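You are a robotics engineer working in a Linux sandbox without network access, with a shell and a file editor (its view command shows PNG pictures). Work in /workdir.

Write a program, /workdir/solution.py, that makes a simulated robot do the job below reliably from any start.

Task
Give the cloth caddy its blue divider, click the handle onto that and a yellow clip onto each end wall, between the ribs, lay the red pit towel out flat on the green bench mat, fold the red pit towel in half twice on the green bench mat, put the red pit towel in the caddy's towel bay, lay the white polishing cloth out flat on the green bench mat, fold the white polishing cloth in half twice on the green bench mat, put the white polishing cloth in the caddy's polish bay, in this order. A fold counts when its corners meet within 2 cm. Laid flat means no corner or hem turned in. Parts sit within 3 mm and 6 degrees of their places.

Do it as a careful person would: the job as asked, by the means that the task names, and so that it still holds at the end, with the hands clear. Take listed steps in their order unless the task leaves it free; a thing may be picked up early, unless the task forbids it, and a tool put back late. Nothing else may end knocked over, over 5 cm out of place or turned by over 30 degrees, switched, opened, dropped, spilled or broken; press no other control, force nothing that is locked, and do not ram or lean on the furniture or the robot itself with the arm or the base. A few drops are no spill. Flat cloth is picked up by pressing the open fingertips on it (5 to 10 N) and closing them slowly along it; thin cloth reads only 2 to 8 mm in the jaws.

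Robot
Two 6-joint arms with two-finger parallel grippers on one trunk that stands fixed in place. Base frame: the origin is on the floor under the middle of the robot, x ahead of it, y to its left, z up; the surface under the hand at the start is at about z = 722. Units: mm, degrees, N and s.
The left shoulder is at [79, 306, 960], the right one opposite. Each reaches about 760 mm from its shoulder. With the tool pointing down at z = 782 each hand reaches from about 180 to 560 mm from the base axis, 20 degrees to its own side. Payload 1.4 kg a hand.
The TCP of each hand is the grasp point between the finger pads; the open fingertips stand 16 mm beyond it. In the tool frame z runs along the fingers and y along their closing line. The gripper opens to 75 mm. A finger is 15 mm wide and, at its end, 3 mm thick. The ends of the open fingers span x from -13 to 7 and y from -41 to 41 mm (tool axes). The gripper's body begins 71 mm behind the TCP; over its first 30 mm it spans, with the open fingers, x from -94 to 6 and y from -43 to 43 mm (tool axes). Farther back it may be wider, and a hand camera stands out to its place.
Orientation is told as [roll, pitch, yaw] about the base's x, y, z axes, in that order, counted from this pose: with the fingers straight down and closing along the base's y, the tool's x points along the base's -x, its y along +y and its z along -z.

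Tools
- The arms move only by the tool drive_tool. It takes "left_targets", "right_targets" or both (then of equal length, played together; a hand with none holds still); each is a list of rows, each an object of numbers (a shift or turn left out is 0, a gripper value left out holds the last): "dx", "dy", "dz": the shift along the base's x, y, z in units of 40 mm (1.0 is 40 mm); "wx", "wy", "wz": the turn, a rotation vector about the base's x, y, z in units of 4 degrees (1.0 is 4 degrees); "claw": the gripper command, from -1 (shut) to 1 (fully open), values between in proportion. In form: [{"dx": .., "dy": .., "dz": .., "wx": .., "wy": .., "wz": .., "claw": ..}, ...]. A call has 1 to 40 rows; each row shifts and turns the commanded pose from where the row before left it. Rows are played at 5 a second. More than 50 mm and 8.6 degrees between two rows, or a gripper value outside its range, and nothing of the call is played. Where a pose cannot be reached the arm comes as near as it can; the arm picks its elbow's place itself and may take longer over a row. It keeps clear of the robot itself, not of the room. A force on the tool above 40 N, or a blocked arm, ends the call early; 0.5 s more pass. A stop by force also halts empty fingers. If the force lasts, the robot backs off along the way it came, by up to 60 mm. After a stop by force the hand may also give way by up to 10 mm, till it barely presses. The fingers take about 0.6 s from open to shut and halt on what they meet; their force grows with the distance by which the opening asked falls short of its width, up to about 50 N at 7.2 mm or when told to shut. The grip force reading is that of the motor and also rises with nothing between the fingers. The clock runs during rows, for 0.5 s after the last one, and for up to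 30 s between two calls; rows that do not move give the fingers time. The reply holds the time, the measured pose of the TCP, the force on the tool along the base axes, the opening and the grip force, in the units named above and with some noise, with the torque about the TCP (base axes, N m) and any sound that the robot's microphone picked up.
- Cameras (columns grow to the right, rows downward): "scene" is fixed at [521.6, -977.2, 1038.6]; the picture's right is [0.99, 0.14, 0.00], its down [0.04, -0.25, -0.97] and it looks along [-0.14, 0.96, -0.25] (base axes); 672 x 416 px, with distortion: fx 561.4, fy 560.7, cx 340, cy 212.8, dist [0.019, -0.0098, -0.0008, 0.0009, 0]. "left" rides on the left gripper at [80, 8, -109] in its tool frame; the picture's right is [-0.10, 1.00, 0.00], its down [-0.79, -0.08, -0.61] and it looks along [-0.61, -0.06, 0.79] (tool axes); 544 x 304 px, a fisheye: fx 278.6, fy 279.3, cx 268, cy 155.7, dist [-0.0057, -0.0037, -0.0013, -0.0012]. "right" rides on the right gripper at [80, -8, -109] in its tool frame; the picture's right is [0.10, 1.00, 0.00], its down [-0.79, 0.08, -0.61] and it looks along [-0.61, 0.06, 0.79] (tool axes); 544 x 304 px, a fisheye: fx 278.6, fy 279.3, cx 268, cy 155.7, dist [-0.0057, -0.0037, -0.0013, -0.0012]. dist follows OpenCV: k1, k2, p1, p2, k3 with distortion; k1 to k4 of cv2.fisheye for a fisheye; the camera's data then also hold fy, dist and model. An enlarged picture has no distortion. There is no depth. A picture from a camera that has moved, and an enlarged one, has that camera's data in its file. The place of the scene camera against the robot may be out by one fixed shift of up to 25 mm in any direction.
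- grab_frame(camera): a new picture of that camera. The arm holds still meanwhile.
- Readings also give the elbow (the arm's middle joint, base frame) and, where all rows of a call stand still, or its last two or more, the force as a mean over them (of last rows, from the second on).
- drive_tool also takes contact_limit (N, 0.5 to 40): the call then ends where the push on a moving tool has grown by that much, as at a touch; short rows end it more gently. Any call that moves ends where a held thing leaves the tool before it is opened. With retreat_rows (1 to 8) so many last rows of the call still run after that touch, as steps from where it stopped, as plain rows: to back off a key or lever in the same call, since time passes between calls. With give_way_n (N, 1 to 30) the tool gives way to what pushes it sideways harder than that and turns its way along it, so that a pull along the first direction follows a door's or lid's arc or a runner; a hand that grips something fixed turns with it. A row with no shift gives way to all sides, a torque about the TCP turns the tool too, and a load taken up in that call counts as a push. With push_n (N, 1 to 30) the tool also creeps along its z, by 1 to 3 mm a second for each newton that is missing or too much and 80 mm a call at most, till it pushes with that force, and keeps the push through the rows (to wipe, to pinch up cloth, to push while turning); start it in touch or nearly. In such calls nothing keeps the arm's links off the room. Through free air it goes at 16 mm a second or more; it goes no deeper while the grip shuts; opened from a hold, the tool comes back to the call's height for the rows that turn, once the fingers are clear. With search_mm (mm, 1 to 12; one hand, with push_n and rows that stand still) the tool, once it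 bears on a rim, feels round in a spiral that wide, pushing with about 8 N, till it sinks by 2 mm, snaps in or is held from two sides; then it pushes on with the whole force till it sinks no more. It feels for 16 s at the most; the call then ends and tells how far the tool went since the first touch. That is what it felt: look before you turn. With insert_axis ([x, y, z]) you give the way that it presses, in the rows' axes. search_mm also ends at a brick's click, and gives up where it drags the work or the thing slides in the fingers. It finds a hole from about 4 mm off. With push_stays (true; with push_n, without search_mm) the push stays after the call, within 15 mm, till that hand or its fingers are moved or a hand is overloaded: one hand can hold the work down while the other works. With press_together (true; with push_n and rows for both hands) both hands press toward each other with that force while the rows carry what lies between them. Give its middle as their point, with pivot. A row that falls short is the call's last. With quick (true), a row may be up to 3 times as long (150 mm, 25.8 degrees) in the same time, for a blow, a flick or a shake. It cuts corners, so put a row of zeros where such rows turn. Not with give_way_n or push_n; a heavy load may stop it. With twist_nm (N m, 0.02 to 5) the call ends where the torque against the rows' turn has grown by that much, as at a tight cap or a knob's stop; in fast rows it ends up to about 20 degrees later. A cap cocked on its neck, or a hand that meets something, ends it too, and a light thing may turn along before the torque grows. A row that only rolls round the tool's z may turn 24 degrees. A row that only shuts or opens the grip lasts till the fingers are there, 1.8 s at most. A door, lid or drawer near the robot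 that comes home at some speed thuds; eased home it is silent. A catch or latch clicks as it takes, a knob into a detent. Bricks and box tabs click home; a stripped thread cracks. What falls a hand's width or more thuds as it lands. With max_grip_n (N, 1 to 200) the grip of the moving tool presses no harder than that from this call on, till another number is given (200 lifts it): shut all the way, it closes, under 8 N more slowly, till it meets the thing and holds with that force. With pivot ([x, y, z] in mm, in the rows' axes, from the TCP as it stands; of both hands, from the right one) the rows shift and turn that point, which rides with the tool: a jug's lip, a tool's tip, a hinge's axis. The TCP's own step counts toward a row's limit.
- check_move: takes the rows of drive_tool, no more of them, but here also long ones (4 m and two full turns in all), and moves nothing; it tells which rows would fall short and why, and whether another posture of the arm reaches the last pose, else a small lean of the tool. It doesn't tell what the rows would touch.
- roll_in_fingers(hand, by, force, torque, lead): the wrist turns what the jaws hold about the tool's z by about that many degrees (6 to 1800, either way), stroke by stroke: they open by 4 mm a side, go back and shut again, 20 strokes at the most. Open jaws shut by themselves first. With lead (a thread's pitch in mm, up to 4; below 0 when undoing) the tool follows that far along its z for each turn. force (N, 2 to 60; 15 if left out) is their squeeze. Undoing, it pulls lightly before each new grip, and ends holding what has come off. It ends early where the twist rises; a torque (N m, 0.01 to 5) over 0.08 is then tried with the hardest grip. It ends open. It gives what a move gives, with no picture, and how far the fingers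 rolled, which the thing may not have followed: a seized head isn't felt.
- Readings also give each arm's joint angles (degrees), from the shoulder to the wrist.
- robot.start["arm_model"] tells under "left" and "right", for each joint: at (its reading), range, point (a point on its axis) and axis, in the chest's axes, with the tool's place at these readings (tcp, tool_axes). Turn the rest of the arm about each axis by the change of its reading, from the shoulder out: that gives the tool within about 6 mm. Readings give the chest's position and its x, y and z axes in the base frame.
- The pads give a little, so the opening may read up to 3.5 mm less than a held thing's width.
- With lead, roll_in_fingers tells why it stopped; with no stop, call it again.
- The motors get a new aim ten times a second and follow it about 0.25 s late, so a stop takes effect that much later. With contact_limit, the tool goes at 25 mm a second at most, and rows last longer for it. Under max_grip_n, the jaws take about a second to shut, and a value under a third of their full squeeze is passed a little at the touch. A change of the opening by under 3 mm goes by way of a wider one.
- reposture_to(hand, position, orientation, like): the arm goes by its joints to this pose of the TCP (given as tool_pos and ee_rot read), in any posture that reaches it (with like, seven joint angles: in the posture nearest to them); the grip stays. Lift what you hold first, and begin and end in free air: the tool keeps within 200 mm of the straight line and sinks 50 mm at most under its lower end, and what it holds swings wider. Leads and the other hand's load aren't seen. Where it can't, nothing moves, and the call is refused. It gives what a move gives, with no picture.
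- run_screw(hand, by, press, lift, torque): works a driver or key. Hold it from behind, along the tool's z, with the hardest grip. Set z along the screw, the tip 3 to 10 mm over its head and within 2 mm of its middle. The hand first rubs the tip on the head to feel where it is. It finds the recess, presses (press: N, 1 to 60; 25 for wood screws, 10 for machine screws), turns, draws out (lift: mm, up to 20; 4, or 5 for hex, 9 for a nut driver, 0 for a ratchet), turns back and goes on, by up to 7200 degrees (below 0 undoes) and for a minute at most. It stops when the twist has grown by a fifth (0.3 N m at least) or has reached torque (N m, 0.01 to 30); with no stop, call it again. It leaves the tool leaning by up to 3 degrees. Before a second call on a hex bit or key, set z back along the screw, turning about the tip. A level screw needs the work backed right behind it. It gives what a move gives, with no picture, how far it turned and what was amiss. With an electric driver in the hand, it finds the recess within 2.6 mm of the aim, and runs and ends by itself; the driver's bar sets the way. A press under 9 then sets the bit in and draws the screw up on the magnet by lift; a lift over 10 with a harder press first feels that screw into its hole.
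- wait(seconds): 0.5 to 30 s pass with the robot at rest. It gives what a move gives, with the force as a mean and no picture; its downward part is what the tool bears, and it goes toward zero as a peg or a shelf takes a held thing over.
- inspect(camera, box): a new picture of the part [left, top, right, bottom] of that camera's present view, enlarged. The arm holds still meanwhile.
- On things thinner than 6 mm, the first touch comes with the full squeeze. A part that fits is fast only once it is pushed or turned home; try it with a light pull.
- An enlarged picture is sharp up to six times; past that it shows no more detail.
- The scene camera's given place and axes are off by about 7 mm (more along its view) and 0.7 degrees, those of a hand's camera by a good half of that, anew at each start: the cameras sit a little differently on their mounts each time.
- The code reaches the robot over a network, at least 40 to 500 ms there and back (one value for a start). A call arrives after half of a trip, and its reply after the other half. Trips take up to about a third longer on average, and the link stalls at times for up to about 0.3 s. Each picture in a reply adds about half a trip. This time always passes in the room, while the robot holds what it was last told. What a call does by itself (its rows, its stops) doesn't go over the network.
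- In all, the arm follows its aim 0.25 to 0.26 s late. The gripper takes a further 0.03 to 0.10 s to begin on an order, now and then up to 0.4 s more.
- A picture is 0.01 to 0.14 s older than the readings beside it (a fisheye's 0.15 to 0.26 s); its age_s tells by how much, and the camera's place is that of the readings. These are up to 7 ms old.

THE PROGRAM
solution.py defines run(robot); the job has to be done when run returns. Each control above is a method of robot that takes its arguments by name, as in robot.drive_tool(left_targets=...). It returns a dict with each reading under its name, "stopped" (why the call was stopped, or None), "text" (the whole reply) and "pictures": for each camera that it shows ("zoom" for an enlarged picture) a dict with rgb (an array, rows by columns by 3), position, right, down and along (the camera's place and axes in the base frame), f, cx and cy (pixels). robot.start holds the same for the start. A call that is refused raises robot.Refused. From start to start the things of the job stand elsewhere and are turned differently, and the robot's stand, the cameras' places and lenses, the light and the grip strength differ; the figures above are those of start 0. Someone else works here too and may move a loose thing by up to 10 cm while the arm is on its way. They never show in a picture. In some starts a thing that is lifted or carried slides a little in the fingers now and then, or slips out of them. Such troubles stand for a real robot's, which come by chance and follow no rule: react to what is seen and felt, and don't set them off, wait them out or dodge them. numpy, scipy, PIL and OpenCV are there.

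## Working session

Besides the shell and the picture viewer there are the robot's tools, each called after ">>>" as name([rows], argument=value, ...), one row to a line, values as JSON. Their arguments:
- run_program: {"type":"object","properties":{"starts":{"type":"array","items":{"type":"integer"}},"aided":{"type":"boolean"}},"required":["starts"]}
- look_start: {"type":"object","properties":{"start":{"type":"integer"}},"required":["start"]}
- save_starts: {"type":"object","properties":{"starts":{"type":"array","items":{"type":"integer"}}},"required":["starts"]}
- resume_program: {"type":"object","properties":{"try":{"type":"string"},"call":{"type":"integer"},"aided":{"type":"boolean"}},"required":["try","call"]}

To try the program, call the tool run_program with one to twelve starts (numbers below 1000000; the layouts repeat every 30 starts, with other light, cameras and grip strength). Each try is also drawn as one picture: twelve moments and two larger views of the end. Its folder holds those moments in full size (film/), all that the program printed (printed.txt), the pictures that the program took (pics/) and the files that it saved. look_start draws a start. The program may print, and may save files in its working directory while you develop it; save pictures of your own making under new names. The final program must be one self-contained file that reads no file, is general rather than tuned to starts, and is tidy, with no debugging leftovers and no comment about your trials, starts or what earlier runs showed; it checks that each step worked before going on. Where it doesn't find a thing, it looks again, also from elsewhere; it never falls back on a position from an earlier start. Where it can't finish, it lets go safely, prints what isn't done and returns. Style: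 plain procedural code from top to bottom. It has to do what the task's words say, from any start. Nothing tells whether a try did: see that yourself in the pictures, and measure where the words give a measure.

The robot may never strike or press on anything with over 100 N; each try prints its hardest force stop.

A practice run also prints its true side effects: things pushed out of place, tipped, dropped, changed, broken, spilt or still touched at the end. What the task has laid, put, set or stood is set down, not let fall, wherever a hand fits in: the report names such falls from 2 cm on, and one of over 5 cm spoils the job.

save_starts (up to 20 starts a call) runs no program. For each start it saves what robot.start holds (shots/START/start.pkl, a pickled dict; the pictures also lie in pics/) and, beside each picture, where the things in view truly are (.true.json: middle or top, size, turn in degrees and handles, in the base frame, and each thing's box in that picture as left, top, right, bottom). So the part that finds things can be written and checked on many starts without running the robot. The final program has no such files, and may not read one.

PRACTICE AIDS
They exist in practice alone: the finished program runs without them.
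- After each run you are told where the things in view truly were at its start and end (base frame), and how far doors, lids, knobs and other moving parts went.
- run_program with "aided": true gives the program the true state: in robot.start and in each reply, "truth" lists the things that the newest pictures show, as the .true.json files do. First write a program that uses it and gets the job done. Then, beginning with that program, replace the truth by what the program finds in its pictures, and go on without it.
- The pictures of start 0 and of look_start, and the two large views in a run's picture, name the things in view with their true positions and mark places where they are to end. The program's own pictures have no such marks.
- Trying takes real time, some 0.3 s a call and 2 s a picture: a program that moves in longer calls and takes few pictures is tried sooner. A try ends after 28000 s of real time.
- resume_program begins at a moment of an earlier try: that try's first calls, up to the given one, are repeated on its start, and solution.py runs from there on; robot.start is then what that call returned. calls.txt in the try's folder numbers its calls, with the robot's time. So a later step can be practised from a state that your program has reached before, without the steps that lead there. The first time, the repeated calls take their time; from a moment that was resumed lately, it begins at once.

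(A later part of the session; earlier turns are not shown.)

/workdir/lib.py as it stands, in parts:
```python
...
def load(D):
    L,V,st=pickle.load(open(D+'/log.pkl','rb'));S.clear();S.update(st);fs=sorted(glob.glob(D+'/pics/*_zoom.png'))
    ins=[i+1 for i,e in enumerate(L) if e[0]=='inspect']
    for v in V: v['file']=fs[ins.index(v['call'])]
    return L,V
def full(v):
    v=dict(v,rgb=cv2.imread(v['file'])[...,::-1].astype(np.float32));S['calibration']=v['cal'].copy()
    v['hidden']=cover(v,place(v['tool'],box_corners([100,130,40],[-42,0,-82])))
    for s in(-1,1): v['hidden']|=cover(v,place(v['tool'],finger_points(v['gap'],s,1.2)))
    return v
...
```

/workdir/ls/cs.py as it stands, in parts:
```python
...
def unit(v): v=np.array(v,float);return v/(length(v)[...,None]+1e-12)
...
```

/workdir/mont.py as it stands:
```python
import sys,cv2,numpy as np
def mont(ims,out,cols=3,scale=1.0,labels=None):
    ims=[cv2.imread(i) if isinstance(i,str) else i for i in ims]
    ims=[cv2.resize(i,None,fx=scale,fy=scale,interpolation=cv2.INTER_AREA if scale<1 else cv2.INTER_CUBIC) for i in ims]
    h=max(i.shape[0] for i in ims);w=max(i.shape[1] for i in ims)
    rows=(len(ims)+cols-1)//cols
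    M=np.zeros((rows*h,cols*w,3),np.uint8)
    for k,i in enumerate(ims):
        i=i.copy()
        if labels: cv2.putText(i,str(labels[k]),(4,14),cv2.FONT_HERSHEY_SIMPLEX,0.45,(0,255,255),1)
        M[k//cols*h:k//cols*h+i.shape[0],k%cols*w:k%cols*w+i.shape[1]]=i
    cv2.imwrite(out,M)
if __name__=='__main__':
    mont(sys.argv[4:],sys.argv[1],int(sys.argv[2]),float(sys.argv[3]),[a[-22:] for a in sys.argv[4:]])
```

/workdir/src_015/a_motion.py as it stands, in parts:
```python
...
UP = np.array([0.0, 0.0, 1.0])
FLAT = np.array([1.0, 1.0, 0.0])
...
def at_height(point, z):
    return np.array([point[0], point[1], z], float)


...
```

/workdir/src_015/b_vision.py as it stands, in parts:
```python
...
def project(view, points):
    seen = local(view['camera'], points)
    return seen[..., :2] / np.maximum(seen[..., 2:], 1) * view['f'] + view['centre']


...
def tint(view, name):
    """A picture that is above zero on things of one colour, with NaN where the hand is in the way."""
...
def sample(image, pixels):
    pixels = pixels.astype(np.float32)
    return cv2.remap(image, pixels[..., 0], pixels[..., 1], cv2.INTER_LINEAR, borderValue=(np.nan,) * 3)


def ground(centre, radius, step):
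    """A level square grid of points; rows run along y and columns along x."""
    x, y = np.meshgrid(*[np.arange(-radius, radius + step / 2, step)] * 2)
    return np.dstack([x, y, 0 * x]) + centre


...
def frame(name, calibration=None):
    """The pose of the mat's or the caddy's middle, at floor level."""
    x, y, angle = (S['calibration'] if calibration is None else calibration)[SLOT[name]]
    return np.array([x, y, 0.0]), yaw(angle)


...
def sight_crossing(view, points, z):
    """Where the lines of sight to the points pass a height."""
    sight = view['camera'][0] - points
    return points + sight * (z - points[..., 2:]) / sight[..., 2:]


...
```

View /workdir/v/a.png

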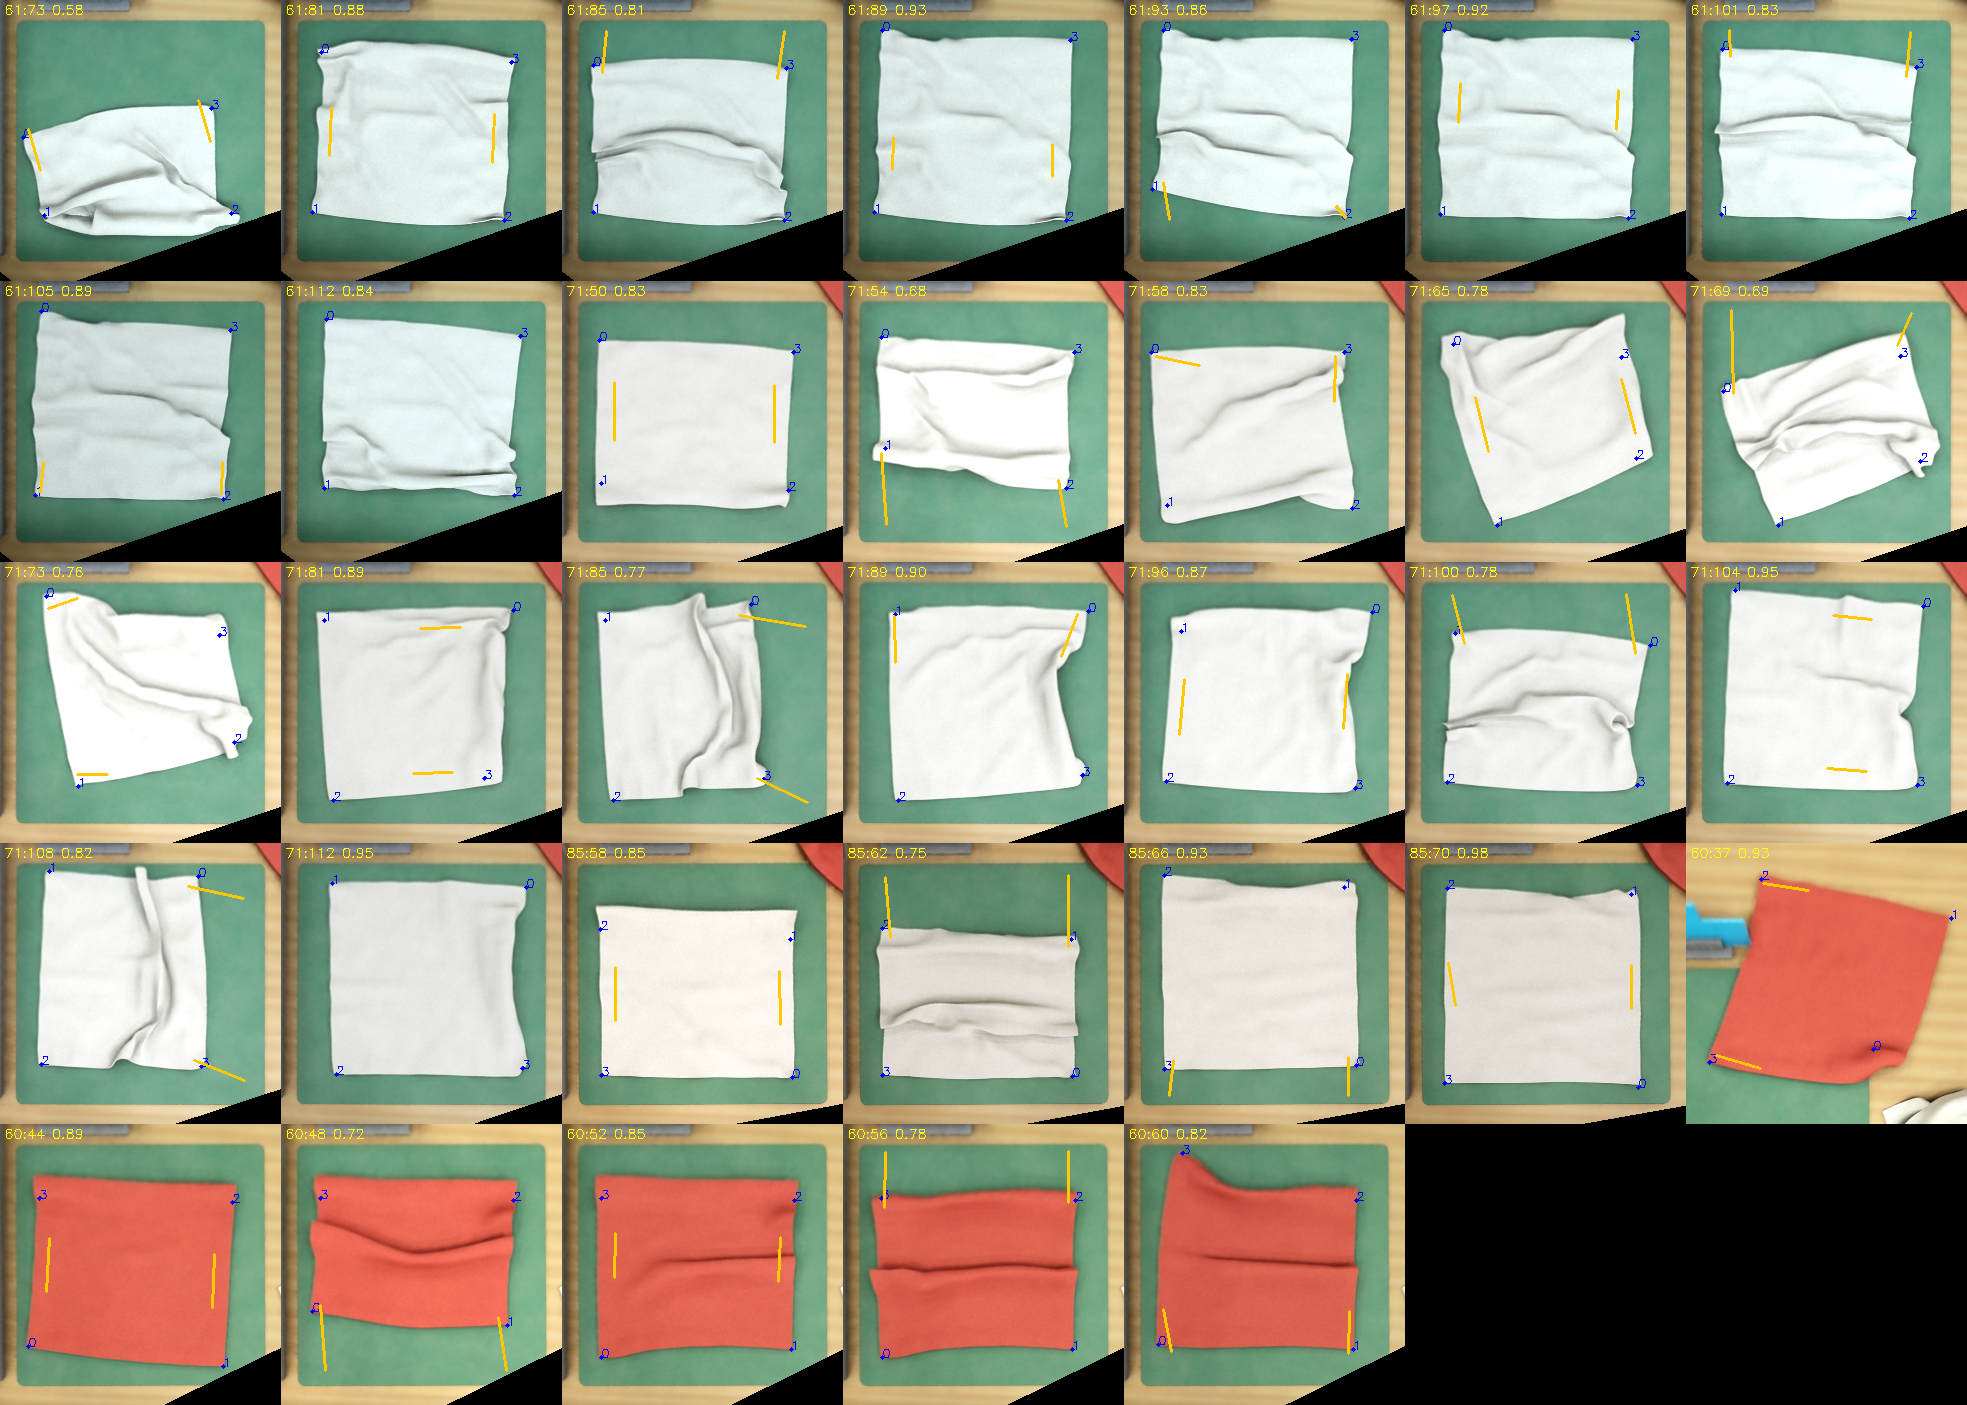

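```bash
cd /workdir && cat > t53.py <<'E'
from lib import *
for s in(71,62,85):
    L,Vs=load(f'runs/015_start{s}');o=[]
    for v in Vs:
        if 'cloth' in v and v['cloth']['colour']=='white':
            w=full(v);g=tint(w,'green')>0.05;o.append('%d:%d/%d/%d'%(v['call'],np.median(w['rgb'][g][:,1]),w['rgb'].mean(),100*(w['rgb'].min(2)>250).mean()))
    print(s,' '.join(o[:22]))
ims=[];names=[]
for s,c in((70,151),(114,188),(89,84),(85,81),(68,175),(63,87),(62,159),(71,139),(62,82),(114,91)):
    L,Vs=load(f'runs/015_start{s}');v=full([v for v in Vs if v['call']==c][0]);o=v['cloth']['own'];l,r=o[np.argsort(-o[:,1])].reshape(2,2,3).mean(1);y=unit((l-r)*FLAT);x=np.cross(y,UP)
    a,b=np.meshgrid(np.arange(160,-160,-.4),np.arange(25,-50,-.4));m=at_height((l+r)/2,728);g=m+a[...,None]*y+b[...,None]*x
    I=np.nan_to_num(sample(v['rgb'].sum(2),project(v,g)));med=np.median(I[130:,200:600]);im=cv2.cvtColor(np.uint8(np.clip((I/med-1)*(1200 if v['cloth']['colour']=='white' else 500)+170,0,255)),cv2.COLOR_GRAY2BGR)
    for p in o: cv2.circle(im,(int((160-(p-m)@y)/.4),int((25-(p-m)@x)/.4)),3,(0,0,255),-1)
    ims.append(im);names.append('%d:%d z%s'%(s,c,o[:,2].astype(int)-724))
mont(ims,'/workdir/v/a.png',2,1,names)
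E
python3 t53.py
```

```text
71 30:159/152/0 37:178/183/12 50:158/153/0 54:176/164/8 58:161/156/0 65:163/155/0 69:172/164/7 73:176/166/9 81:158/152/0 85:164/154/0 89:165/163/1 96:166/162/1 100:162/156/0 104:168/162/1 108:169/159/1 112:151/150/0 114:156/155/0 139:171/160/11 159:174/159/13 169:154/152/0 178:181/175/18 182:166/160/1
62 110:158/157/0 117:166/174/12 130:158/153/0 137:162/169/2 141:175/179/19 159:168/162/12 174:180/167/7 184:170/162/3 197:161/158/1 210:173/158/2 218:158/146/0 228:172/166/6
85 30:145/136/0 40:158/164/0 49:159/155/0 58:156/157/0 62:141/140/0 66:150/148/0 70:141/145/0 81:147/139/0 95:156/144/0 109:149/142/0 117:148/141/0 125:149/137/0 136:144/134/0 143:158/144/0 153:151/143/0 162:165/165/3 166:154/154/0 170:154/155/0 174:150/147/0 178:150/146/0 182:156/147/0 187:150/117/0
```

View /workdir/v/a.png

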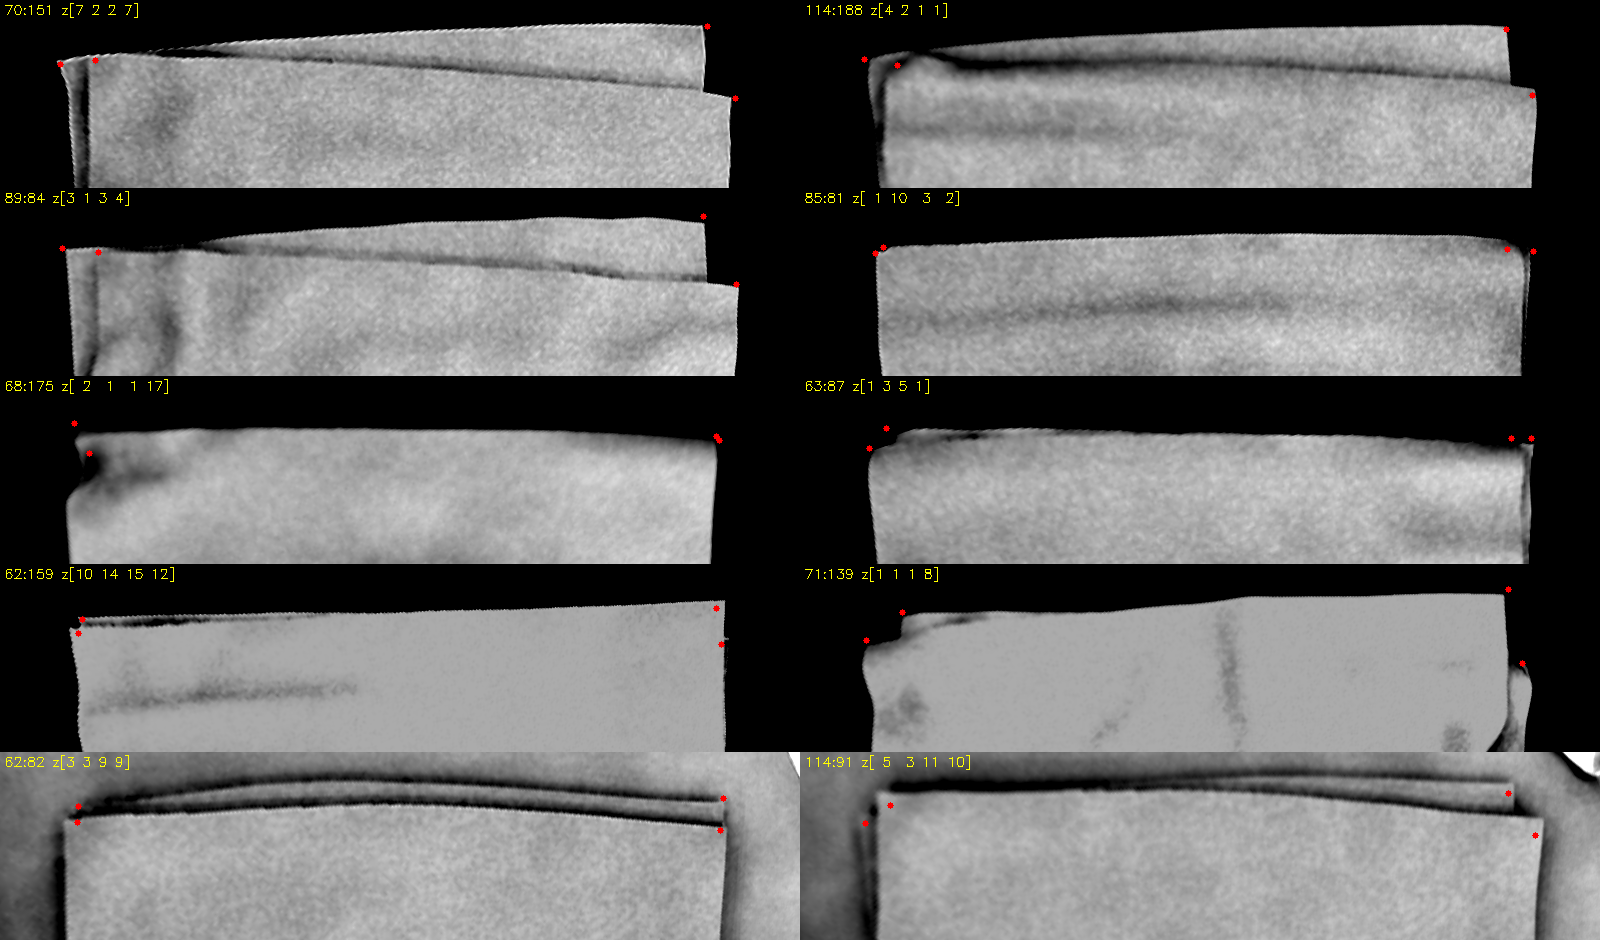

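```bash
cd /workdir && cat t34.py; cat > t54.py <<'E'
from lib import *
ims=[];names=[]
for a in sys.argv[2:]:
    d=f'runs/{sys.argv[1]}_start{a}';L,Vs=load(d)
    for i,e in enumerate(L[:-1]):
        if 'stow' in e[4] and 'stow' not in L[i+1][4]:
            v=full([v for v in Vs if v['call']>i][0]);n=[v for v in Vs if 'cloth' in v and v['call']<=i][-1]['cloth']['name']
            t=[t for t in L[v['call']-1][2]['truth'] if t['name']==n][0];c=np.array([t for e in L for t in e[2].get('truth',[]) if t['name']=='cloth caddy'][0]['centre'])
            off=frame('mat')[0]+[25,268,0]-c*FLAT;m=np.array(t['centre'])+off
            if m[1]<c[1]-130: continue
            m=at_height(c+off+[89 if n[0]=='r' else -89,0,0],745);g=ground(m,120,.75).transpose(1,0,2)[::-1,::-1];im=np.ascontiguousarray(np.uint8(np.nan_to_num(sample(v['rgb'],project(v,g))))[...,::-1])
            for p in np.array(t['own_corners'])+off: p=sight_crossing(v,p,745);cv2.circle(im,(int(160-(p-m)[1]/.75),int(160-(p-m)[0]/.75)),3,(255,0,0),-1)
            ims.append(im);names.append('%s:%d %.2f %d'%(a,v['call'],t['lies_open'],t['top_z']))
while len(ims)%6: ims.append(ims[0]*0);names.append('')
mont(ims,'/workdir/v/a.png',6,1,names)
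E
python3 t54.py 015 62 63 68 70 114 85 89
```

```text
# scene crops: python3 t34.py batch start:i,j ...  (indices from the end)
import sys,glob,cv2,json,numpy as np
from mont import mont
ims=[];names=[]
for a in sys.argv[2:]:
    s,cs=a.split(':');fs=sorted(glob.glob(f'runs/{sys.argv[1]}_start{s}/pics/*_scene.png'))
    for i in cs.split(','):
        im=cv2.imread(fs[int(i)]);ims.append(cv2.resize(im[70:330,210:500],None,fx=2.1,fy=2.1,interpolation=cv2.INTER_CUBIC));names.append(s+' '+fs[int(i)][-13:-10])
mont(ims,'/workdir/v/a.png',3,1,names)
```

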